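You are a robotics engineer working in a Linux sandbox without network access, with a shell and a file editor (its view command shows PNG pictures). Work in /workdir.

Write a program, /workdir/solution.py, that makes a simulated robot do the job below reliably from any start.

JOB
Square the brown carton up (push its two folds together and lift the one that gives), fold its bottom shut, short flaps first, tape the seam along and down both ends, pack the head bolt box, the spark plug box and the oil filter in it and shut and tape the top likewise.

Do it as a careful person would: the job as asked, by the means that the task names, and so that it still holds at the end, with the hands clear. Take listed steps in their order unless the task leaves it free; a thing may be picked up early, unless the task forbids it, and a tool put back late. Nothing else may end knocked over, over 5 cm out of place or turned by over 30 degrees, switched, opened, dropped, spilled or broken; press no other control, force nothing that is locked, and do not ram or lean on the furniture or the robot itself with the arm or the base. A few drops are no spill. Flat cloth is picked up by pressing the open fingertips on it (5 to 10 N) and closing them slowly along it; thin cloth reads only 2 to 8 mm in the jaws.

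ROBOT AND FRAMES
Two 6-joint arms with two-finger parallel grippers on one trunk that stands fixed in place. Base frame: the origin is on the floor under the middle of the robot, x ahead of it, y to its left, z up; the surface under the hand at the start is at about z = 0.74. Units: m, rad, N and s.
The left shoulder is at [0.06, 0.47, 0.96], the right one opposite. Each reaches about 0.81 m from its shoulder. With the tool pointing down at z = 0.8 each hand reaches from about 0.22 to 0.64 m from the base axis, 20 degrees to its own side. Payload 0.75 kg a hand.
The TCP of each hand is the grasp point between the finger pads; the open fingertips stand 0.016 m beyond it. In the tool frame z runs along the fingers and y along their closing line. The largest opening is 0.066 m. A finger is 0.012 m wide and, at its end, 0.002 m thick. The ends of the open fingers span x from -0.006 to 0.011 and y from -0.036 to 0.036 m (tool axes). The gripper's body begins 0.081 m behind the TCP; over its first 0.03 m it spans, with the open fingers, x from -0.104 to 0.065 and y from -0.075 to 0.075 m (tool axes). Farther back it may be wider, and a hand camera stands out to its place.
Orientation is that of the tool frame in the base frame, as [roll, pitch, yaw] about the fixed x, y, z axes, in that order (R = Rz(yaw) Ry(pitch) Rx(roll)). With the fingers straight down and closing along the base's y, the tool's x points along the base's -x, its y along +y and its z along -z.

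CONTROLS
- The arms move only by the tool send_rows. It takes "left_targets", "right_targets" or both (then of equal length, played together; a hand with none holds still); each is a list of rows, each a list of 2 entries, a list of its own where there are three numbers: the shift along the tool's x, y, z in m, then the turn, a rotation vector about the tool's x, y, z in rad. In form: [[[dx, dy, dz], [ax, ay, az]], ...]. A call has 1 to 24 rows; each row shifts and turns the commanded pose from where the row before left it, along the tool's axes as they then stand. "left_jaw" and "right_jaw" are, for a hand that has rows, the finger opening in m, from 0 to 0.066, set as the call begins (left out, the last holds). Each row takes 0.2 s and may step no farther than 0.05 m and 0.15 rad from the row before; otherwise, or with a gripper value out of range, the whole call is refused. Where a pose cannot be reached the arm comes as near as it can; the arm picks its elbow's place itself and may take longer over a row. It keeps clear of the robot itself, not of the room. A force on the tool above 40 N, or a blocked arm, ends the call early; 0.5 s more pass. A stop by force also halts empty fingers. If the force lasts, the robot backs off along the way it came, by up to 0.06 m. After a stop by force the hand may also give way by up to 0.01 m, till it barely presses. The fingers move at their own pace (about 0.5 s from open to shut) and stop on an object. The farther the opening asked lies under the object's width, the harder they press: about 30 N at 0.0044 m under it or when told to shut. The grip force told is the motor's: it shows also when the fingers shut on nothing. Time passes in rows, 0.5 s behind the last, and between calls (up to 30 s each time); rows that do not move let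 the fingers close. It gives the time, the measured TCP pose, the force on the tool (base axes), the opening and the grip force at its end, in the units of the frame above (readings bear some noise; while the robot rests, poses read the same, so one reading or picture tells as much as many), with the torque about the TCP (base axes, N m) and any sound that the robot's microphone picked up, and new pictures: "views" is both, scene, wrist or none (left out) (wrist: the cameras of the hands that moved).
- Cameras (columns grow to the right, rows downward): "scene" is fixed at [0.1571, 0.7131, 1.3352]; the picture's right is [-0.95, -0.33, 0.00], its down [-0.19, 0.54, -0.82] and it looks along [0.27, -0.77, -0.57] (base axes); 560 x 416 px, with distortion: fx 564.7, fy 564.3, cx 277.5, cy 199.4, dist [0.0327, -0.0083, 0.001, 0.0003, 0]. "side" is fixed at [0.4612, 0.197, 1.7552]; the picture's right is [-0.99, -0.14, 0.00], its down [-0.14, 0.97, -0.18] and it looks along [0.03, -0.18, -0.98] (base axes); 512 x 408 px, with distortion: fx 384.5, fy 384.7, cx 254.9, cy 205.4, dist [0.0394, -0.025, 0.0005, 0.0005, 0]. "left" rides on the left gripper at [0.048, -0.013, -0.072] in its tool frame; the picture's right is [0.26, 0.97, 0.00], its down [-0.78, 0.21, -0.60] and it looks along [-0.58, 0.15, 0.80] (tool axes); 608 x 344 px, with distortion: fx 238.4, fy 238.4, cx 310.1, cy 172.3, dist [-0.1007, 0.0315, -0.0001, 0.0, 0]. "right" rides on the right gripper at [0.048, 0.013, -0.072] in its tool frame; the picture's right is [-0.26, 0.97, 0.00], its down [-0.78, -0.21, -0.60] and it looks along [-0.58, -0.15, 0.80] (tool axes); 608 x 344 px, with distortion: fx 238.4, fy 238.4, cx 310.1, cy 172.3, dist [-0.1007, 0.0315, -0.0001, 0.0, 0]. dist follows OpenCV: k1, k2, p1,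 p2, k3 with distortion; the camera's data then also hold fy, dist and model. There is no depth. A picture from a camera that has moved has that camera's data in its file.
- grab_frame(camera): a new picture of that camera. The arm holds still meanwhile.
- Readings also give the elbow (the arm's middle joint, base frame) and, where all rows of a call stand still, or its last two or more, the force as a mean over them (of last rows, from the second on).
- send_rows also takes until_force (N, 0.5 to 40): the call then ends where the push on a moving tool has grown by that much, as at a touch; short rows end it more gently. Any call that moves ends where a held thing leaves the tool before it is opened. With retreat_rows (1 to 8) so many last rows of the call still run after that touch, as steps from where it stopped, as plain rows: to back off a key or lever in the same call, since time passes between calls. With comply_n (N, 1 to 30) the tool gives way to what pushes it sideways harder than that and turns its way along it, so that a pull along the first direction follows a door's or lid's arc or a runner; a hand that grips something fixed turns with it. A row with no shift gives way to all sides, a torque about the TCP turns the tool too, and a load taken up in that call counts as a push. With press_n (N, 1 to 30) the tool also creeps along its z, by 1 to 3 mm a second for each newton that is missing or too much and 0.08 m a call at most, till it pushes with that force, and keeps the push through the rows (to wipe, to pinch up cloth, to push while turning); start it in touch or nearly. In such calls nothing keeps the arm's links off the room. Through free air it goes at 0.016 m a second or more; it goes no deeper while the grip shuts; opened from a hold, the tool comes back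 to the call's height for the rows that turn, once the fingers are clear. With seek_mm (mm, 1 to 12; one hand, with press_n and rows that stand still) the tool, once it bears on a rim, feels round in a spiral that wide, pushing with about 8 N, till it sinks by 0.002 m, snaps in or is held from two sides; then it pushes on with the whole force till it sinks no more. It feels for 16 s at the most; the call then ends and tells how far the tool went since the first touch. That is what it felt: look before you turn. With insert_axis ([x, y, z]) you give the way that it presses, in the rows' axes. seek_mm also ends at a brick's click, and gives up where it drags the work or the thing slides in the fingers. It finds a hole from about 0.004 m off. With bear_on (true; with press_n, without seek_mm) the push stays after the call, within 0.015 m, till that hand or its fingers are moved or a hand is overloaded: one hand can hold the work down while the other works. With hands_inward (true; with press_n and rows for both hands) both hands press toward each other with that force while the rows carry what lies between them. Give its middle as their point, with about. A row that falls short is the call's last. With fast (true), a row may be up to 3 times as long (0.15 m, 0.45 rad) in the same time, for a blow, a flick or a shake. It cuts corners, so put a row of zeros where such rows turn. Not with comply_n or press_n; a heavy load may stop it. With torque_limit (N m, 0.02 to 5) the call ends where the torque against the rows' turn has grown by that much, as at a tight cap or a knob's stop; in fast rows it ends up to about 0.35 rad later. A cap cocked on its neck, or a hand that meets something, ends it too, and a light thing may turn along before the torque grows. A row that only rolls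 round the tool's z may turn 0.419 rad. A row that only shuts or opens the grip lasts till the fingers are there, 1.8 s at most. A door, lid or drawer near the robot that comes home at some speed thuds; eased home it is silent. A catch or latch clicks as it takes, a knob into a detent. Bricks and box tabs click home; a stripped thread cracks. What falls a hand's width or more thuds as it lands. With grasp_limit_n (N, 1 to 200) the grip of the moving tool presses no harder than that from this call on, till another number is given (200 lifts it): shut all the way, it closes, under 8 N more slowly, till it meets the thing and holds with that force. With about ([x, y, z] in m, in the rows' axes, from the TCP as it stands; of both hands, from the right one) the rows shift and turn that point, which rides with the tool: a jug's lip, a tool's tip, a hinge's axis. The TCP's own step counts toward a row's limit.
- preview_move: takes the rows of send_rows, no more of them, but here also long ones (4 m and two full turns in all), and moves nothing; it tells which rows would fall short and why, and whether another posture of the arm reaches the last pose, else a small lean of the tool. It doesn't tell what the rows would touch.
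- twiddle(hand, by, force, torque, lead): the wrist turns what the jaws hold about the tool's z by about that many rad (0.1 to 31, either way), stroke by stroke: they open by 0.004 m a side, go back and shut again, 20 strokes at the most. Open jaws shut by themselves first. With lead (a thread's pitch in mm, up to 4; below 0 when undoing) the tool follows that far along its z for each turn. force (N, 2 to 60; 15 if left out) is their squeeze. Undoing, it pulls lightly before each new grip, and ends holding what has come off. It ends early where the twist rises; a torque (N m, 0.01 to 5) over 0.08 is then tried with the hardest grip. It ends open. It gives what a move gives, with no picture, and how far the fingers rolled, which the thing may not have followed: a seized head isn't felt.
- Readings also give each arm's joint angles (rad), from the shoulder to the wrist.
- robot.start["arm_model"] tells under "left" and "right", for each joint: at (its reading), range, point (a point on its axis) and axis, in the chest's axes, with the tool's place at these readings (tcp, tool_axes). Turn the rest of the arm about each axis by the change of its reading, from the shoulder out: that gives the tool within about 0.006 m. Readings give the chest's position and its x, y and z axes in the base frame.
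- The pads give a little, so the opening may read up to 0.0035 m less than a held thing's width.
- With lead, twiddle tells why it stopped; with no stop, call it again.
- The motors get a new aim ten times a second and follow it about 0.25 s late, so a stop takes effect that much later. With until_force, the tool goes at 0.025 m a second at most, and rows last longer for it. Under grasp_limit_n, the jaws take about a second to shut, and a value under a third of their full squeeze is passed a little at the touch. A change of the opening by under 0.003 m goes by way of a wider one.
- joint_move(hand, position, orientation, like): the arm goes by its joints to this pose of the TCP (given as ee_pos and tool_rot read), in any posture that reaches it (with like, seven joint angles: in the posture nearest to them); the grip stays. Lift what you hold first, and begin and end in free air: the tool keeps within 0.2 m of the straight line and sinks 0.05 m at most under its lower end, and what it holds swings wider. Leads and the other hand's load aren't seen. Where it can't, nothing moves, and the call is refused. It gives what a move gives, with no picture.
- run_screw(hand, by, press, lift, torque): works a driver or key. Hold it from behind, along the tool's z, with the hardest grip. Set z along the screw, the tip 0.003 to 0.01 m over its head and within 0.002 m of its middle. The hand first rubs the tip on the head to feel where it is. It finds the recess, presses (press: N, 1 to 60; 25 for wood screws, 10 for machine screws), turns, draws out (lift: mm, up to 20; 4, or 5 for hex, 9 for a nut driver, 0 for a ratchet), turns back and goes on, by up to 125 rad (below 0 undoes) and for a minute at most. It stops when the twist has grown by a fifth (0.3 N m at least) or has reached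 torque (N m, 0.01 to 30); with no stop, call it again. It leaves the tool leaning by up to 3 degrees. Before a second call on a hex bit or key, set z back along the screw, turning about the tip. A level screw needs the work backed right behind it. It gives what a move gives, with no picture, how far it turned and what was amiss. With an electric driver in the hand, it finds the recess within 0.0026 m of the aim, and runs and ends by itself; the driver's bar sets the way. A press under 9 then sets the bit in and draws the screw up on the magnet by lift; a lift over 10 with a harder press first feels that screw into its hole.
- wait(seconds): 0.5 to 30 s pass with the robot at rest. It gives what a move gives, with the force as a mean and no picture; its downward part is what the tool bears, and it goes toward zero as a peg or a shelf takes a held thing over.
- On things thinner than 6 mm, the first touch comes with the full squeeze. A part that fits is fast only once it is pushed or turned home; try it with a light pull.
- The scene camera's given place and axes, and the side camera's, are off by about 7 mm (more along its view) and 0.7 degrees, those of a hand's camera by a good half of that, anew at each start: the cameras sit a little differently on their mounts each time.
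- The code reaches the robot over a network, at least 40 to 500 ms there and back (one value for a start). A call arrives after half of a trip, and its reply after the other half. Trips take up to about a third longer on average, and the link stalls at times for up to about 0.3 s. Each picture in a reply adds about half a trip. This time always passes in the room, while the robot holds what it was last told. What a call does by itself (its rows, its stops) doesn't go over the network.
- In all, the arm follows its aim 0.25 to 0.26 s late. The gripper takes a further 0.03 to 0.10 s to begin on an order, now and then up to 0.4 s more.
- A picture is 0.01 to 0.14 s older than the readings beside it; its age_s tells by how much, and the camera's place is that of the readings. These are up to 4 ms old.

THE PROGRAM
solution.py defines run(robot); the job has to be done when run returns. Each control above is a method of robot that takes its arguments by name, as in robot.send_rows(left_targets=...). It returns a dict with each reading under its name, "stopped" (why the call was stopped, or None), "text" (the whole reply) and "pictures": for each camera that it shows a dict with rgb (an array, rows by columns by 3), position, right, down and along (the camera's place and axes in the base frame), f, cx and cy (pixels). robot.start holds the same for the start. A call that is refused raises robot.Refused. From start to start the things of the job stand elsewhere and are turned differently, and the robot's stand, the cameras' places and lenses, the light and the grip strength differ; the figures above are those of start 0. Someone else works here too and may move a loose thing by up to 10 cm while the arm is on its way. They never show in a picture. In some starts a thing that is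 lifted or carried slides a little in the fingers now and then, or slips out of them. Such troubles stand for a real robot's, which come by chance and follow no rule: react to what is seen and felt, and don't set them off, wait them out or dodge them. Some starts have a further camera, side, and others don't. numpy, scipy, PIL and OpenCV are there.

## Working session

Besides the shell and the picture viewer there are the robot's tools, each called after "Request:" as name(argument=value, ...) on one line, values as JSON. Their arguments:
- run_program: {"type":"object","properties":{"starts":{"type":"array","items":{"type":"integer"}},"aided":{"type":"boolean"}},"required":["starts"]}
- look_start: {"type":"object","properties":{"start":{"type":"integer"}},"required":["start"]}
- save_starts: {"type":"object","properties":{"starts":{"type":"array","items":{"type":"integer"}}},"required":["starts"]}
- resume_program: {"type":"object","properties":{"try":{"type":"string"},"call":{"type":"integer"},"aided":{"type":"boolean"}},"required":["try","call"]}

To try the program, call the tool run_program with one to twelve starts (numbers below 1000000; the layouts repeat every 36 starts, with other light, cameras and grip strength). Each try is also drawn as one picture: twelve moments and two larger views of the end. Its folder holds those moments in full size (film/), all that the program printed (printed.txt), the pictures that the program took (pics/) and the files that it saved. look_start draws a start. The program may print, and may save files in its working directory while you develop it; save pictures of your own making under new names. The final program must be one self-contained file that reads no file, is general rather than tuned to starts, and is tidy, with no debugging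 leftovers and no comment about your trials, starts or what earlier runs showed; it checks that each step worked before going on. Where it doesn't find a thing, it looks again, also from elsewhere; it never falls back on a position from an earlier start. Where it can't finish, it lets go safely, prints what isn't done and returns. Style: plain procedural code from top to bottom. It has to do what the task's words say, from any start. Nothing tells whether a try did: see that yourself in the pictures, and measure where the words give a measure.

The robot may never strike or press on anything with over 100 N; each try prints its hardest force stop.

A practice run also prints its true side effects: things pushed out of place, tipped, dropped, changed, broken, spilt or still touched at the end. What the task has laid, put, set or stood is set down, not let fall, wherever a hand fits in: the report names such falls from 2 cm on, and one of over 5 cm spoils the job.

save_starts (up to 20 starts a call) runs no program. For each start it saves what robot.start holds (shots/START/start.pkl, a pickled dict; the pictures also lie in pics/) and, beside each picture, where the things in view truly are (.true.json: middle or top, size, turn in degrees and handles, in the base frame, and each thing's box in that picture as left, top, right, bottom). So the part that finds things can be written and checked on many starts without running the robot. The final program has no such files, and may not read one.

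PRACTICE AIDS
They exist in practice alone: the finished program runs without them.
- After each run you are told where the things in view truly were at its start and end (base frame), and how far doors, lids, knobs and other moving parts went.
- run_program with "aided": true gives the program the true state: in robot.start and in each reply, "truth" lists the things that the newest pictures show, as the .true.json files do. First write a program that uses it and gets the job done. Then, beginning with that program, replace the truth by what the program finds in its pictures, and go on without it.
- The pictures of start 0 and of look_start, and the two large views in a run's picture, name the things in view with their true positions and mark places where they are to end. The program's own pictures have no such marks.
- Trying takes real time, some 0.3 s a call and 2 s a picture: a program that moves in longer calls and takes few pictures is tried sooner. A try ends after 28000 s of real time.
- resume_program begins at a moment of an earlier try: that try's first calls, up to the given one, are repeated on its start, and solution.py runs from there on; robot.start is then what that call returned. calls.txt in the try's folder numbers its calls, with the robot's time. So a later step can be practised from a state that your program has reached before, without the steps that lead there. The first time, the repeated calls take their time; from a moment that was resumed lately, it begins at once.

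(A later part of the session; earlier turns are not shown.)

```bash
cd /workdir; cat src/h_tape.py
```

```text
# ---------------------------------------------------------------- taping
#
# The gun is taken from above by its handle. As it is lifted it swings in the fingers, until it hangs at an angle to them.

GUN_SPHERES = np.array([[-0.13, -0.017, 0, 0.02], [-0.05, -0.017, 0, 0.02], [0.036, 0.01, 0, 0.052], [0.1, -0.01, 0, 0.033], [0.1415, -0.05, 0, 0.02]])
HANGING = vec(37, 0, 0, 0, 0, 0)
SAG = vec(0, 0, -4.5, 0, 0, 0)


def gun_in_hand(figures):
    """The gun's frame in the tool frame, by its swing, its other two turns and its shift."""
    return (shift(figures[3:] + 0.012 * EZ) @ turn('y', figures[0] - 90) @ turn('x', 180 + figures[1]) @ turn('z', figures[2])
            @ shift(0.002 * EZ - GRIP))


def note_held_gun(figures):
    JOB['held'] = np.array(figures, float)
    ARM['right']['load'] = np.column_stack([apply(gun_in_hand(figures), GUN_SPHERES[:, :3]), GUN_SPHERES[:, 3]])


def gun_tilting_way(T, skew, drag, hanging):
    """Down to the handle, and up along an arc round the gun's head, which is first dragged some way toward the robot."""
    tilts = np.r_[0, 0, np.arange(0, 64, 7), 63]
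    head = vec(0.154, GRIP[1], -GUN_HEIGHT)
    grips = origin(shift(head - np.outer(drag * np.minimum(tilts / 30, 1), EX)) @ turn('y', tilts) @ shift(GRIP - head))
    above = 0.01 + np.r_[0.1, 0.045, np.zeros(10), 0.04]
    return T @ shift(grips + np.outer(above, EZ)) @ turn('y', (hanging - 27) * tilts / 63) @ pointing(skew, 90, 180)


def tipped_within_reach(poses, pivots):
    """Tips the right tool's poses about pivots, as far as it takes to keep the elbow from straightening."""
    wrists = origin(poses) - WRIST * axis(poses, 2)
    outward = wrists - SHOULDER['right']
    poles = np.cross(unit(outward), wrists - pivots)
    turns = poles * (np.maximum(np.linalg.norm(outward, axis=1) - 0.592, 0) / (poles * poles).sum(1))[:, None]
    return np.array([twist(pivot, spin) @ shift(-pivot) @ pose for pivot, spin, pose in zip(pivots, turns, poses)])


def roller_way(T, stations, held):
    """The tool's poses for the roller's stations.

    A station is how far the roller is past the carton's middle, its height over the lid, how far the gun leans forward,
    and the forces along the seam and downward (N), for which the soft arm is sent farther.
    """
    along, height, lean, push, bear = np.array(stations, float).T

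    def tool(lean):
        return T @ shift(-along, 0, LID + height) @ turn('y', 90 - lean) @ turn('x', 90) @ shift(-ROLLER) @ inverse(gun_in_hand(held))

    moment = -push * (0.2355 * cos(lean) + 0.033 * sin(lean)) - bear * (0.2355 * sin(lean) - 0.033 * cos(lean))
    return at(origin(tool(lean)) - np.outer(0.004 * push, axis(T, 0)) - np.outer(0.0022 * bear, EZ), tool(lean + 11.5 * moment))


def roller_poses(stations, beside=0):
    """The roller's way at the carton, for the gun as it hangs now."""
    poses = roller_way(JOB['carton'] @ shift(0, beside, 0), stations, JOB['held'])
    return tipped_within_reach(poses, apply(poses @ gun_in_hand(JOB['held']), [ROLLER])[:, 0])


ROLLING = END_WALL + ROLLER_RADIUS
HOVER = (-0.165, -0.04, -12, 0, 0)
SEAM = [HOVER, (-ROLLING, -0.065, -12, 3.5, 0), (-ROLLING, 0, -12, 3.5, 0), (-0.06, ROLLER_RADIUS, 10, 1, 3.5), (0, ROLLER_RADIUS, 30, 1, 3.5),
        (0.1, ROLLER_RADIUS, 45, 1, 3.5), (0.14, -0.005, 58, 0, 0), (0.12, -0.05, 58, 0, 0), (0.16, -0.05, 58, 0, 0), (0.13, 0.08, 25, 0, 0)]


def hold_down_way(T, along, across, slant, dip, heights):
    return fingertip(T @ shift(along, across, LID + 0.005 + np.array(heights)) @ pointing(slant, dip))


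def straddle_way(T):
    """The open fingertips press both long flaps shut."""
    return hold_down_way(T, -0.03, 0, -15, 45, (0.09, 0.055, 0.002, -0.04))


def aside_way(T):
    """The fingertips hold the carton by the edge of its far flap, out of the gun's way."""
    return hold_down_way(T, 0, 0.066, -43, 35, (0.02, -0.05))


def taping_mark(T):
    note_held_gun(HANGING)
    mark = rate('right', roller_way(T, SEAM, HANGING), 0.02, ('table',), ('carton', 'tape gun'))[0]
    ARM['right']['load'] = np.zeros((0, 4))
    return min(mark, rate('left', np.concatenate([straddle_way(T)[:3], aside_way(T)]), WIDE, (), ('carton',))[0])


def turning_way(lifted, hover, way_round):
    """From where the gun was lifted to the carton's end, turning about the upright so that it swings no further."""
    azimuths = heading(axis(lifted, 1)), heading(axis(hover, 1))
    total = (azimuths[1] - azimuths[0]) % 360 - 360 * way_round
    level = subdivide({'right': [lifted, at(origin(hover), turn('z', -total) @ hover)]}, 0.02, 0.05)['right']
    return at(origin(level), turn('z', np.linspace(0, total, len(level))) @ level)


def take_gun():
    """Picks the gun up and brings it to the carton's near end."""
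    last_seen = JOB['tape gun']
    find_thing('tape gun', 'right')
    if 'gun home' not in JOB or np.linalg.norm(origin(JOB['tape gun']) - origin(last_seen)) > 0.03:
        JOB['gun home'] = JOB['tape gun']
    hover = roller_way(JOB['carton'], [HOVER], HANGING)[0]

    def way_of(skew, drag, way_round):
        lifting = gun_tilting_way(JOB['tape gun'], skew, drag, HANGING[0])
        return np.concatenate([lifting, turning_way(lifting[-1], hover, way_round)[1:]])

    options = [(abs(skew) / 30 + drag, skew, drag, way_round) for skew in range(-12, 13, 3) for drag in (0.02, 0.07, 0.12, 0.17) for way_round in (0, 1)]
    plans = {'right': best('right', way_of, options, 0.05, ('table',), ('tape gun',))}
    approach(plans)
    check_thing('tape gun', 'right')
    glide(part_of(plans, 1, 2), 0.02)
    glide(part_of(plans, 2, 3), 0.01)
    settle('right')
    set_jaws({'right': 0})
    wait(1)
    dbg_gun('gripped')
    if abs(opening('right') - 0.0216) > 0.004:
        raise RuntimeError('the handle of the gun is not in the fingers')
    del OBSTACLES['tape gun']
    note_held_gun(HANGING)
    ARM['right']['busy'] = 'tape gun'
    glide(part_of(plans, 3, 13), 0.025)
    glide(part_of(plans, 13), 0.025)
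    settle('right')
    dbg_gun('hover')


def put_gun_back():
    """Sets the gun's head down where it lay, and lowers the handle in an arc."""
    measure_held_gun()
    along, beside, height = roller_place()
    if along > -0.16 and abs(beside) < 0.06:
        stations = [(along, max(height, 0.06), 20, 0, 0), (HOVER[0], 0.05, 15, 0, 0)] if along > -0.11 else [HOVER]
        glide({'right': roller_poses(stations)}, 0.02)

    def way_of(skew, drag, way_round):
        lifting = gun_tilting_way(JOB['gun home'] @ turn('z', skew), 0, drag, JOB['held'][0])
        return np.concatenate([lifting, turning_way(lifting[-1], aim('right'), way_round)[1:]])[::-1]

    crowding = {skew: max(0.06 - clearance(apply(JOB['gun home'] @ turn('z', skew), GUN_SPHERES[:, :3]), ()), 0) for skew in range(-15, 16, 3)}
    options = [(abs(skew) / 25 + 20 * crowding[skew] + 3 * drag, skew, drag, way_round)
               for skew in crowding for drag in (0, 0.04, 0.08, 0.12, 0.17) for way_round in (0, 1)]
    plan = best('right', way_of, options, 0.05, ('table',))
    dbg('lowering', plan['mark'], plan['choice'])
    glide({'right': plan['way'][:-12]}, 0.025)
    measure_held_gun()
    way = way_of(*plan['choice'])
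    glide({'right': way[-13:-12]}, 0.01)
    press({'right': way[-12:-2]}, 0.012)
    settle('right')
    dbg_gun('down')
    set_jaws({'right': 0.05})
    ARM['right'].update(busy=None, load=np.zeros((0, 4)))
    note_thing('tape gun', JOB['gun home'] @ turn('z', plan['choice'][0]))
    glide({'right': way[-2:]}, 0.02)
    find_thing('tape gun', 'right')
    dbg('gun left', place_of(inverse(JOB['gun home']) @ JOB['tape gun']))


def held_gun_shape(figures):
    T = where('right') @ gun_in_hand(figures)
    return [('red', block(T @ shift(-0.0885, -0.017, 0.001), vec(0.0645, 0.0105, 0.0155))),
            ('orange', drum(T @ shift(ROLL), (0.052, 0.052), (-0.022, 0.026)))]


def measure_held_gun(*views):
    """Sees how the gun hangs in the fingers. Says whether that could be seen."""
    views = [*views, take('scene'), take('right')]
    results = []
    for swing_by in (0, 14, -14, 28, -28):
        if max((share for _, _, share in results), default=0) < 0.55:
            results.append(fit(held_gun_shape, views, JOB['held'] + vec(swing_by, 0, 0, 0, 0, 0), (10, 3, 2, 0.008, 0.001, 0.008), (30, 16, 8, 4, 3)))
    figures, doubt, share = max(results, key=lambda result: result[2])
    dbg('HELD', figures * vec(1, 1, 1, 1000, 1000, 1000), doubt * vec(1, 1, 1, 1000, 1000, 1000), share, len(results)); dbg_save('held')
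    if share > 0.55:
        note_held_gun(figures)
    return share > 0.55


def roller_place():
    """How far the roller is past the carton's middle, beside its seam and over its lid."""
    return apply(inverse(JOB['carton']) @ where('right') @ gun_in_hand(JOB['held']), ROLLER) * vec(-1, 1, 1) - LID * EZ


def roll(*stations, step=0.005):
    """Takes the roller through stations and steers it toward the seam. Says whether the tape was heard."""
    text = press({'right': roller_poses(stations, JOB['steer'])}, step)
    JOB['steer'] = np.clip(JOB['steer'] - 0.5 * roller_place()[1], -0.025, 0.025)
    dbg_gun(np.array(stations[-1]) * vec(1000, 1000, 1, 1, 1))
    return any(line.startswith('heard') and ('rip' in line or 'snap' in line) for line in text.split('\n'))


def hold_flaps_shut():
    T = JOB['carton']
    way = straddle_way(T)
    mark, q = rate('left', np.concatenate([way[:3], aside_way(T)[:1]]), WIDE, (), ('carton',))
    approach({'left': {'mark': mark, 'q': q, 'jaw': WIDE, 'choice': ()}})
    ARM['left']['busy'] = 'carton'
    glide({'left': way[1:2]}, 0.02)
    check_carton('left')
    bear_down('left', way[2:])
    dbg_truth('straddled')


def tape_near_end():
    """Rolls up the near end wall, pushing harder until the tape comes, and over the edge."""
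    lean = HOVER[2]
    for push in (3.1, 3.7, 4.4, None):
        if push is None:
            raise RuntimeError('the tape does not stick to the near end')
        roll((-ROLLING - 0.008, -0.068, lean, 0, 0), step=0.01)
        roll((-ROLLING, -0.068, lean, push, 0))
        if roll((-ROLLING, -0.025, lean, push, -1)):
            break
        roll((-ROLLING - 0.008, -0.025, lean, 0, 0), step=0.01)
    roll((-ROLLING, -0.01, lean, push, -1), (-ROLLING, -0.002, lean, push, 0))
    roll((-ROLLING + 0.002, 0.008, -10, 2, 0), (-ROLLING + 0.007, 0.015, -8, 1.5, 0), step=0.003)
    roll((-END_WALL, 0.015, -5, 1.3, 0), (-0.107, ROLLER_RADIUS, -3, 1, 2), step=0.003)
    roll((-0.095, ROLLER_RADIUS, 0, 0.8, 3.5), (-0.06, ROLLER_RADIUS, 10, 0.3, 3.5))


def tape_top():
    """Rolls along the seam, while the left hand makes way and holds the carton by its far flap."""
    aside = aside_way(JOB['carton'])
    press({'left': [at(origin(aim('left')) * vec(1, 1, 0) + origin(aside[0]) * EZ, aim('left')), aside[0]]}, 0.012, {'left': 0.03})
    bear_down('left', aside[1:])
    heard = [roll((along, ROLLER_RADIUS, lean, push, 3.5), step=0.007) for along, lean, push in ((-0.02, 23, 0.3), (0.02, 33, 1), (0.06, 40, 1), (0.1, 45, 1))]
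    if not any(heard):
        raise RuntimeError('the tape does not stick to the seam')


def tape_far_end():
    """Rolls off the far edge, comes back against the wall just under it, rolls down, and tears the tape off."""
    roll((0.113, ROLLER_RADIUS, 50, 1, 2.5))
    note_held_gun(JOB['held'] + SAG)
    pried = JOB['held'][2]
    roll((0.142, 0.004, 58, 0, 0))
    measure_held_gun()
    roll((0.14, -0.022, 58, 0, 0))
    settle('right')
    dbg_gun('settled')
    roll((ROLLING, -0.022, 58, 0, 0))
    JOB['held'][2] = pried
    roll((ROLLING, -0.022, 58, -2.3, 0))
    roll((ROLLING, -0.045, 58, -2.3, 0.5))
    roll((ROLLING, -0.072, 58, -2.3, 0.5))
    roll((0.155, -0.06, 58, 0, 0), step=0.008)
    for height in (0.08, 0.11, 0.14):
        if roll((0.16, height - 0.07, 45, 0, 0), (0.14, height, 25, 0, 0), step=0.015):
            return


def lay_tape():
    views = []
    while not (views and measure_held_gun(views[-1])):
        if len(views) == 3:
            raise RuntimeError('the gun is not seen in the fingers')
        views.append(look('left', apply(where('right') @ gun_in_hand(JOB['held']), ROLL), 0.3, views, steep=0.1))
    JOB['steer'] = 0
    glide({'right': roller_poses([HOVER])}, 0.01)
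    settle('right')
    hold_flaps_shut()
    tape_near_end()
    tape_top()
    tape_far_end()
    lifted = aside_way(JOB['carton'])[0]
    glide({'left': [lifted, shift(0.06 * (EZ - axis(lifted, 2))) @ lifted]}, 0.012)
    ARM['left']['busy'] = None
    note_carton(JOB['carton'], JOB['square'], SHUT, JOB['lower'])


def tape_is_on():
    """Looks whether the tape lies along the whole seam and down both ends."""
    for hand in HANDS:
        end = JOB['carton'] @ turn('z', 90 - 90 * SIDE[hand]) @ shift(-END_WALL, 0, LID)
        strip = np.array([(0, 0, -down) for down in np.arange(0.014, 0.04, 0.005)] + [(along, 0, 0) for along in np.arange(0.014, 0.12, 0.008)])
        views = []
        while len(views) < 3:
            views.append(look(hand, origin(end), 0.27, views, steep=0, toward=axis(end, 0)))
            values, visible = np.moveaxis([seen_as(views[-1], 'tape', apply(end, strip + vec(0, across, 0))) for across in (-0.05, -0.01, 0.01, 0.05)], 1, 0)
            taped = values[1:3].max(0) - values[[0, 3]].mean(0) > 0.08
            dbg('TAPE', hand, np.round(values[1:3].max(0) - values[[0, 3]].mean(0), 2), values[[0, 3]].mean(), visible.min())
            if (~taped).sum() < 2:
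                break
        else:
            return False
    return True


def tape_seam():
    for _ in range(2):
        if JOB['upper'][2:].min() < 40:
            fold_long_flaps()
        bring_carton([taping_mark], TAPING_PLACE)
        dbg_mark('longs%d' % DEV['step'])
        take_gun()
        dbg_mark('gun%d' % DEV['step'])
        lay_tape()
        dbg_mark('tape%d' % DEV['step'])
        put_gun_back()
        find_standing()
        if tape_is_on():
            return
    if JOB['upper'][2:].min() < 80:
        raise RuntimeError('the tape does not hold the flaps')
```

```bash
cd /workdir; cat sl.sh; for s in 38 50; do echo == $s; NB=1 W=210 ./sl.sh 082_start$s 'MARK longs3' | head -120; done
```

```text
#!/bin/bash
# sl.sh run from to : short log between patterns (no call lines unless stopped)
d=$(ls -d /workdir/runs/$1 | head -1)
awk -v p="${2:-.}" -v q="${3:-ZZZZ}" '$0~p{f=1} $0~q{if(f)exit} f' $d/log.txt | grep -v -E '^  \.[0-9]+ t.*g[0-9.]+( heard.*)?$|^  File|^    |^TROUBLE|^calibrated|^$|^## \[|gun in tool|^shutting|^tip height' | sed 's/ (the readings are.*//; s/  */ /g; s/ doubt \[[^]]*\]//; s/ [bl]w=[0-9]*//g; s/ rw=[0-9]*//; s/RuntimeError: /!! /' | if [ -n "$NB" ]; then sed 's/ [bflr]B=[-0-9]*//g'; else cat; fi | cut -c1-${W:-170}
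== 38
MARK longs3 267 real 698 s cpu 20
THING tape gun [ 0.431 -0.459 0.493] share 0.9813 true ((0.433 -0.461 0.769) 0 0)
approach {right:(0.4765 (12 0.02 0))}
LAST LOOK tape gun right [-2.543 -1.269 -0.653] 0.5333
## gripped (0.343 -0.208 0.866) -40 90 fT=0 rT=0
 .278 t513 r [ 0.346 -0.477 0.864] e[-130 -1 -166] r[ 0 -8 0] F[ 1 -1 5] g0.0 stopped in row 8 (right hand): the held thing left the tool; the commanded pose is now the measured one
!! a move was cut short: stopped in row 8 (right hand): the held thing left the tool; the commanded pose is now the measured one
CARTON [ 0.392 -0.149 -39.938 87.988 88.465 105.089 52.355 52.911] share 0.9552 fits 2
## (0.343 -0.208 0.866) -40 90 bT=1 fT=0 lT=0 rT=0
place None 1.12 0
MARK longs3 283 real 727 s cpu 22
THING tape gun [ 0.424 -0.448 7.834] share 0.963 true ((0.427 -0.449 0.769) 7 0)
THING tape gun [ 0.424 -0.447 7.908] share 0.9408 true ((0.427 -0.449 0.769) 7 0)
approach {right:(0.8896 (12 0.17 0))}
LAST LOOK tape gun right [-1.755 2.229 0.053] 0.5405
## gripped (0.343 -0.208 0.866) -40 90 fT=0 rT=0
 .295 t536 r [ 0.243 -0.49 0.861] e[ -79 -12 -169] r[ 1 -7 0] F[-7 -2 0] g0.0 stopped in row 8 (right hand): the held thing left the tool; the commanded pose is now the measured one
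!! a move was cut short: stopped in row 8 (right hand): the held thing left the tool; the commanded pose is now the measured one
CARTON [ 0.392 -0.149 -39.932 88.024 85.509 99.373 53.497 52.804] share 0.943 fits 2
## (0.343 -0.208 0.866) -40 90 bT=1 fT=0 lT=0 rT=0
place None 1.12 0
MARK longs3 300 real 757 s cpu 24
THING tape gun [ 0.244 -0.513 193.912] share 0.6596 true ((0.41 -0.439 0.769) 14 0)
THING tape gun [ 0.246 -0.513 -166.116] share 0.5833 true ((0.41 -0.439 0.769) 14 0)
THING tape gun [ 0.408 -0.435 14.03 ] share 0.9611 true ((0.41 -0.439 0.769) 14 0)
approach {right:(1 (9 0.17 0))}
LAST LOOK tape gun right [-2.984 0.344 0.344] 0.5467
## gripped (0.343 -0.208 0.866) -40 90 fT=0 lT=0 rT=0
 .314 t565 r [ 0.224 -0.499 0.872] e[ -85 -22 -157] r[ 2 -7 0] F[-4 -1 1] g0.0 stopped in row 8 (right hand): the held thing left the tool; the commanded pose is now the measured one
!! a move was cut short: stopped in row 8 (right hand): the held thing left the tool; the commanded pose is now the measured one
CARTON [ 0.392 -0.149 -39.962 88.038 84.983 102.331 52.693 52.855] share 0.9496 fits 2
## (0.343 -0.208 0.866) -40 90 bT=1 fT=0 lT=0 rT=0
place None 1.12 0
MARK longs3 319 real 792 s cpu 26
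THING tape gun [ 0.228 -0.535 -157.262] share 0.6848 true ((0.378 -0.438 0.769) 23 0)
THING tape gun [ 0.228 -0.535 -157.254] share 0.6474 true ((0.378 -0.438 0.769) 23 0)
approach {right:(1 (0 0.02 0))}
LAST LOOK tape gun right [ 2.76 -0.736 0.346] 0.5362
## gripped (0.343 -0.208 0.866) -40 90 fT=0 lT=0 rT=0
## hover (0.343 -0.208 0.866) -40 90 bT=1 fT=0 lT=0
MARK gun3 337 real 836 s cpu 27
HELD [ 17.156 0.233 0.221 -11.494 -0.353 -16.878] [0.31 0.559 0.187 0.432 0.18 0.489] 0.306 5
HELD [ 17.285 0.461 0.212 -11.977 -0.427 -16.913] [0.326 0.58 0.196 0.46 0.181 0.513] 0.31 5
HELD [ 17.256 1.064 0.419 -11.924 -0.397 -17.57 ] [0.317 0.586 0.195 0.446 0.185 0.5 ] 0.3022 5
!! the gun is not seen in the fingers
HELD [10.994 -1.187 1.215 -7.169 0.758 -7.696] [0.424 0.86 0.143 0.499 0.281 0.392] 0.3178 5
lowering -1.185 (0 0.17 0)
HELD [ 9.32 5.123 0.942 -6.487 -1.124 5.197] [0.848 0.815 0.303 1.256 0.372 0.82 ] 0.3354 5
 .353 t625 r [ 0.426 -0.445 0.91 ] e[112 36 131] r[ -1 -11 5] F[-3 -2 4] g64.0 stopped in row 23 (right hand): the force on the tool passed its limit at 56 N
!! a move was cut short: stopped in row 23 (right hand): the force on the tool passed its limit at 56 N
HELD [ 90.978 2.49 4.912 -12.232 -0.105 -14.671] [1.076 2.166 0.585 5.591 0.34 2.2 ] 0.2825 5
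lowering -1.185 (0 0.17 0)
HELD [ 7.746 4.012 1.873 -7.446 -0.617 1.186] [1.176 0.838 0.201 1.102 0.319 4.028] 0.3713 5
 .360 t635 r [ 0.422 -0.447 0.966] e[108 34 187] r[ 1 -13 3] F[9 2 6] g22.6 stopped in row 17 (right hand): the force on the tool passed its limit at 40 N
!! a move was cut short: stopped in row 17 (right hand): the force on the tool passed its limit at 40 N
HELD [11.95 1.848 5.035 -9.122 -0.506 -2.892] [0.546 0.779 0.162 0.448 0.158 1.764] 0.3889 5
lowering -1.185 (0 0.17 0)
HELD [10.2 4.23 1.518 -6.102 -0.721 0.124] [1.235 0.956 0.201 1.169 0.356 4.125] 0.3626 5
 .367 t644 r [ 0.421 -0.446 0.967] e[107 35 188] r[ 0 -13 3] F[9 2 5] g22.8 stopped in row 17 (right hand): the force on the tool passed its limit at 41 N
!! a move was cut short: stopped in row 17 (right hand): the force on the tool passed its limit at 41 N
HELD [12.216 1.263 5.073 -8.615 -0.321 -3.012] [0.359 0.82 0.123 0.342 0.224 0.415] 0.375 5
lowering -1.185 (0 0.17 0)
HELD [10.007 4.465 1.515 -6.239 -0.71 0.834] [1.12 0.933 0.212 1.091 0.36 4.046] 0.3851 5
 .374 t654 r [ 0.424 -0.446 0.967] e[110 35 188] r[ 1 -13 3] F[8 2 3] g22.6 stopped in row 17 (right hand): the force on the tool passed its limit at 41 N
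END 654
== 50
MARK longs3 276 real 741 s cpu 20
THING tape gun [ 0.423 -0.493 -14.754] share 1 true ((0.431 -0.487 0.769) -14 0)
approach {right:(0.8559 (-12 0.17 1))}
LAST LOOK tape gun right [-0.434 2.965 0.624] 1
## gripped (0.346 -0.205 0.866) -39 90 fT=0 lT=0 rT=0
 .287 t596 r [ 0.216 -0.455 0.899] e[-101 28 -130] r[-2 -7 -1] F[-1 -1 6] g0.0 stopped in row 10 (right hand): the held thing left the tool; the commanded pose is now the measured one
!! a move was cut short: stopped in row 10 (right hand): the held thing left the tool; the commanded pose is now the measured one
CARTON [ 0.392 -0.152 -39.284 87.618 91.529 104.618 51.44 53.01 ] share 0.9784 fits 2
## (0.346 -0.205 0.866) -39 90 bT=0 fT=0 lT=0 rT=0
place None 1.12 0
MARK longs3 292 real 772 s cpu 21
THING tape gun [ 0.167 -0.452 -207.339] share 0.9302 true ((0.346 -0.498 0.769) -27 0)
 .295 t609 r [ 0.148 -0.494 0.953] e[39 -6 11] r[-8 4 34] F[8 1 2] g66.1 right hand out of reach, approached as far as the arm can: row 11 (row 11: the arm would meet the robot's body; short by 0.004 m and 0.05
 .296 t610 r [ 0.148 -0.494 0.953] e[21 -2 7] r[-5 1 19] F[7 1 1] g66.1 right hand out of reach, approached as far as the arm can: row 1 (row 1: the arm would meet the robot's body; short by 0.009 m and 0.105 r
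 .297 t611 r [ 0.148 -0.494 0.953] e[ 34 -13 8] r[-12 -3 65] F[6 2 2] g66.1 right hand out of reach, approached as far as the arm can: row 1 (row 1: the arm would meet the robot's body; short by 0.007 m and 0.1
 .298 t612 r [ 0.147 -0.494 0.952] e[12 9 8] r[-10 -6 34] F[ 1 -2 -1] g66.1 right hand out of reach, approached as far as the arm can: row 1 (row 1: the arm would meet the robot's body; short by 0.003 m and 0.1
THING tape gun [ 0.335 -0.501 -28.196] share 0.8852 true ((0.346 -0.498 0.769) -27 0)
approach {right:(0.6724 (-3 0.07 1))}
LAST LOOK tape gun right [2.276 3.295 2.001] 0.8286
 .303 t619 r [ 0.239 -0.47 0.814] e[ 0 -1 35] r[0 0 0] F[ 0 -2 6] g50.1 right hand out of reach, approached as far as the arm can: row 2 (row 2: the arm would meet the robot's body; short by 0.009 m and 0.0 rad
!! a move was cut short: out of reach
CARTON [ 0.392 -0.152 -39.302 87.621 94.056 92.454 50.907 53.004] share 0.978 fits 2
## (0.346 -0.205 0.866) -39 90 bT=0 fT=0 lT=0 rT=0
place None 1.12 0
MARK longs3 309 real 800 s cpu 23
THING tape gun [ 0.338 -0.503 -28.53 ] share 0.8824 true ((0.346 -0.498 0.769) -27 0)
approach {right:(0.8562 (-9 0.02 1))}
LAST LOOK tape gun right [-0.682 3.873 1.878] 0.7353
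 .315 t638 r [ 0.242 -0.468 0.802] e[ 0 2 23] r[0 0 1] F[1 0 6] g50.1 right hand out of reach, approached as far as the arm can: row 3 (row 3: the arm would meet the robot's body; short by 0.006 m and 0.0 rad)
!! a move was cut short: out of reach
CARTON [ 0.393 -0.151 -39.424 87.814 92.687 98.901 50.115 53.108] share 0.8993 fits 2
## (0.346 -0.205 0.866) -39 90 bT=0 fT=0 lT=0 rT=0
place None 1.12 0
MARK longs3 321 real 821 s cpu 24
THING tape gun [ 0.338 -0.502 -28.686] share 0.7872 true ((0.346 -0.498 0.769) -27 0)
approach {right:(0.8551 (-9 0.02 1))}
LAST LOOK tape gun right [0.229 3.467 2.205] 0.7838
 .327 t656 r [ 0.242 -0.47 0.802] e[ 1 0 23] r[0 0 0] F[0 1 6] g50.1 right hand out of reach, approached as far as the arm can: row 3 (row 3: the arm would meet the robot's body; short by 0.006 m and 0.0 rad)
!! a move was cut short: out of reach
CARTON [ 0.392 -0.152 -39.199 87.448 95.063 106.071 51.912 52.74 ] share 0.985 fits 2
## (0.346 -0.205 0.866) -39 90 bT=0 fT=0 lT=0 rT=0
place None 1.12 0
MARK longs3 333 real 840 s cpu 25
THING tape gun [ 0.338 -0.502 -28.687] share 0.8085 true ((0.346 -0.498 0.769) -27 0)
approach {right:(0.8553 (-9 0.02 1))}
LAST LOOK tape gun right [0.213 3.815 2.323] 0.8333
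 .339 t674 r [ 0.242 -0.469 0.801] e[ 0 0 22] r[0 0 0] F[1 1 6] g50.1 right hand out of reach, approached as far as the arm can: row 3 (row 3: the arm would meet the robot's body; short by 0.005 m and 0.0 rad)
!! a move was cut short: out of reach
CARTON [ 0.392 -0.152 -39.256 87.589 96.868 114.024 50.814 53.069] share 0.9611 fits 2
## (0.346 -0.205 0.866) -39 90 bT=0 fT=0 lT=0 rT=0
place None 1.12 0
MARK longs3 345 real 860 s cpu 26
THING tape gun [ 0.338 -0.502 -28.583] share 0.8588 true ((0.346 -0.498 0.769) -27 0)
approach {right:(0.8556 (-9 0.02 1))}
LAST LOOK tape gun right [0.034 4.039 2.285] 0.8378
 .351 t692 r [ 0.242 -0.47 0.802] e[ 0 -1 23] r[0 0 0] F[1 1 6] g50.1 right hand out of reach, approached as far as the arm can: row 3 (row 3: the arm would meet the robot's body; short by 0.006 m and 0.0 rad)
!! a move was cut short: out of reach
CARTON [ 0.392 -0.152 -39.326 87.648 97.653 117.916 50.921 53.214] share 0.9495 fits 2
## (0.346 -0.205 0.866) -39 90 bT=0 fT=0 lT=0 rT=0
place None 1.12 0
MARK longs3 357 real 884 s cpu 27
THING tape gun [ 0.338 -0.502 -28.553] share 0.8636 true ((0.346 -0.498 0.769) -27 0)
approach {right:(0.8556 (-9 0.02 1))}
LAST LOOK tape gun right [0.228 3.673 2.249] 0.8378
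 .363 t710 r [ 0.241 -0.469 0.802] e[-1 1 23] r[0 0 0] F[ 0 -1 6] g50.1 right hand out of reach, approached as far as the arm can: row 3 (row 3: the arm would meet the robot's body; short by 0.006 m and 0.0 rad
!! a move was cut short: out of reach
END 724.4
```

```bash
cd /workdir; for r in 081_start38 082_start38 082_start50; do echo == $r; grep -n -A4 -B4 '## gripped' runs/$r/log.txt | cut -c1-200 | head -44; done; grep -l 'slipped out' runs/0[78]*/printed.txt | while read f; do echo $f $(grep 'slipped out' $f | awk '{print $2}'); done
```

```text
== 081_start38
278-LAST LOOK tape gun right [-2.318 -1.836 -0.055] 0.5405
279-  .277 t501 r [ 0.33  -0.477  0.824] e[-1 -1  0] r[0 0 0] F[2 1 4] g49.8
280-  .278 t503 r [ 0.331 -0.476  0.779] e[0 0 0] r[-1  0  0] F[ 2 -1  4] g49.8
281-  .279 t504 r [ 0.331 -0.476  0.778] e[ 0 -1 -1] r[0 0 0] F[ 0 -1  5] g23.6
282:## gripped (0.343 -0.208 0.866) -39 90 bB=53 bw=92 fB=53 fT=0 lB=99 lw=87 rB=98 rT=0 rw=87
283-   gun in tool c [103.   0.   9.] h [8. 2. 9.] roller true [-245.  -62. -150.] model [-282. -198. -344.] lean 90 model 25 3 0
284-  .282 t511 r [ 0.476 -0.477  1.028] e[ 0 -1 -2] r[0 0 0] F[-4  0 -8] g21.6
285-  .283 t516 r [ 0.553 -0.357  1.082] e[-27 -46 -36] r[ -7   7 -59] F[14  5  1] g21.6
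286-  .284 t519 r [ 0.583 -0.314  1.107] e[  3  -3 -10] r[-1  1  0] F[-16   0 -10] g21.6
== 082_start38
271-LAST LOOK tape gun right [-2.543 -1.269 -0.653] 0.5333
272-  .273 t506 r [ 0.33  -0.478  0.824] e[-1 -1  0] r[ 0  0 -1] F[1 0 4] g49.6
273-  .274 t507 r [ 0.332 -0.477  0.779] e[0 0 0] r[0 0 0] F[ 1 -1  5] g49.6
274-  .275 t509 r [ 0.332 -0.477  0.778] e[ 1  0 -1] r[0 0 0] F[ 3 -1  6] g24.0
275:## gripped (0.343 -0.208 0.866) -40 90 bB=53 bw=92 fB=53 fT=0 lB=96 lw=87 rB=98 rT=0 rw=87
276-   gun in tool c [103.   2.   9.] h [8. 2. 9.] roller true [-246.  -60. -150.] model [-283. -193. -344.] lean 90 model 24 2 0
277-  .278 t513 r [ 0.346 -0.477  0.864] e[-130   -1 -166] r[ 0 -8  0] F[ 1 -1  5] g0.0 stopped in row 8 (right hand): the held thing left the tool; the commanded pose is now the measured one
278-TROUBLE Traceback (most recent call last):
279-  File "solution.py", line 2248, in attempt
--
312-LAST LOOK tape gun right [-1.755  2.229  0.053] 0.5405
313-  .290 t529 r [ 0.327 -0.478  0.824] e[-1  0  0] r[0 0 0] F[2 1 3] g49.8
314-  .291 t531 r [ 0.327 -0.478  0.778] e[ 0  0 -1] r[-1  0  0] F[3 0 4] g49.8
315-  .292 t532 r [ 0.326 -0.478  0.777] e[-1  0 -1] r[0 0 0] F[ 1 -1  6] g24.0
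316:## gripped (0.343 -0.208 0.866) -40 90 bB=53 bw=92 fB=53 fT=0 lB=96 lw=87 rB=98 rT=0 rw=87
317-   gun in tool c [104.   3.   8.] h [9. 4. 8.] roller true [-211.  -55. -150.] model [-264. -186. -346.] lean 90 model 21 10 0
318-  .295 t536 r [ 0.243 -0.49   0.861] e[ -79  -12 -169] r[ 1 -7  0] F[-7 -2  0] g0.0 stopped in row 8 (right hand): the held thing left the tool; the commanded pose is now the measured one
319-TROUBLE Traceback (most recent call last):
320-  File "solution.py", line 2248, in attempt
--
355-LAST LOOK tape gun right [-2.984  0.344  0.344] 0.5467
356-  .309 t558 r [ 0.315 -0.475  0.824] e[0 1 0] r[0 0 0] F[1 1 4] g49.6
357-  .310 t560 r [ 0.314 -0.476  0.778] e[ 0 -1 -1] r[0 1 0] F[2 1 4] g49.6
358-  .311 t561 r [ 0.314 -0.477  0.778] e[ 0 -1 -1] r[ 0  0 -1] F[3 0 6] g23.6
359:## gripped (0.343 -0.208 0.866) -40 90 bB=53 bw=92 fB=53 fT=0 lB=96 lT=0 lw=87 rB=98 rT=0
360-   gun in tool c [103.  -0.   8.] h [8. 3. 8.] roller true [-184.  -60. -150.] model [-248. -188. -346.] lean 90 model 19 14 0
361-  .314 t565 r [ 0.224 -0.499  0.872] e[ -85  -22 -157] r[ 2 -7  0] F[-4 -1  1] g0.0 stopped in row 8 (right hand): the held thing left the tool; the commanded pose is now the measured one
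362-TROUBLE Traceback (most recent call last):
363-  File "solution.py", line 2248, in attempt
--
397-LAST LOOK tape gun right [ 2.76  -0.736  0.346] 0.5362
398-  .327 t589 r [ 0.311 -0.48   0.824] e[-2  0  0] r[0 0 0] F[1 1 5] g49.6
399-  .328 t591 r [ 0.313 -0.48   0.778] e[-1  0 -1] r[0 0 0] F[ 2 -1  5] g49.6
400-  .329 t592 r [ 0.312 -0.48   0.777] e[-1  0 -1] r[0 0 0] F[ 0 -2  6] g21.6
401:## gripped (0.343 -0.208 0.866) -40 90 bB=53 bw=92 fB=53 fT=0 lB=96 lT=0 lw=87 rB=98 rT=0
402-   gun in tool c [-77.  14.   8.] h [16. -3.  8.] roller true [-137.  -82. -150.] model [ -55. -421. -345.] lean 90 model -19 22 0
403-  .332 t599 r [ 0.18  -0.537  1.026] e[-1 -1 -4] r[0 0 0] F[ -3   4 -10] g21.6
404-  .333 t604 r [ 0.583 -0.313  1.106] e[  3   0 -11] r[-2  1  0] F[-18  -2 -11] g21.8
405-  .334 t605 r [ 0.582 -0.314  1.113] e[ 2 -2 -4] r[0 0 0] F[21  3  3] g21.8
== 082_start50
268-LAST LOOK tape gun right [-0.434  2.965  0.624] 1
269-  .282 t588 r [ 0.322 -0.484  0.824] e[0 0 0] r[0 0 0] F[1 1 5] g50.1
270-  .283 t589 r [ 0.322 -0.484  0.779] e[0 0 0] r[0 0 1] F[2 1 5] g50.1
271-  .284 t591 r [ 0.321 -0.483  0.778] e[ 0  0 -1] r[0 0 1] F[0 1 6] g21.8
272:## gripped (0.346 -0.205 0.866) -39 90 bB=53 bw=92 fB=53 fT=0 lB=94 lT=0 lw=87 rB=95 rT=0 rw=87
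273-   gun in tool c [104. -29.   9.] h [11. -8.  9.] roller true [-332. -130. -150.] model [-306. -299. -344.] lean 90 model 36 -24 0
274-  .287 t596 r [ 0.216 -0.455  0.899] e[-101   28 -130] r[-2 -7 -1] F[-1 -1  6] g0.0 stopped in row 10 (right hand): the held thing left the tool; the commanded pose is now the measured one
275-TROUBLE Traceback (most recent call last):
276-  File "solution.py", line 2248, in attempt
runs/080_start48/printed.txt tape
runs/080_start59/printed.txt head tape
runs/081_start53/printed.txt spark
runs/081_start71/printed.txt tape head
runs/082_start38/printed.txt tape tape tape
runs/082_start50/printed.txt tape
runs/082_start98/printed.txt spark oil
```

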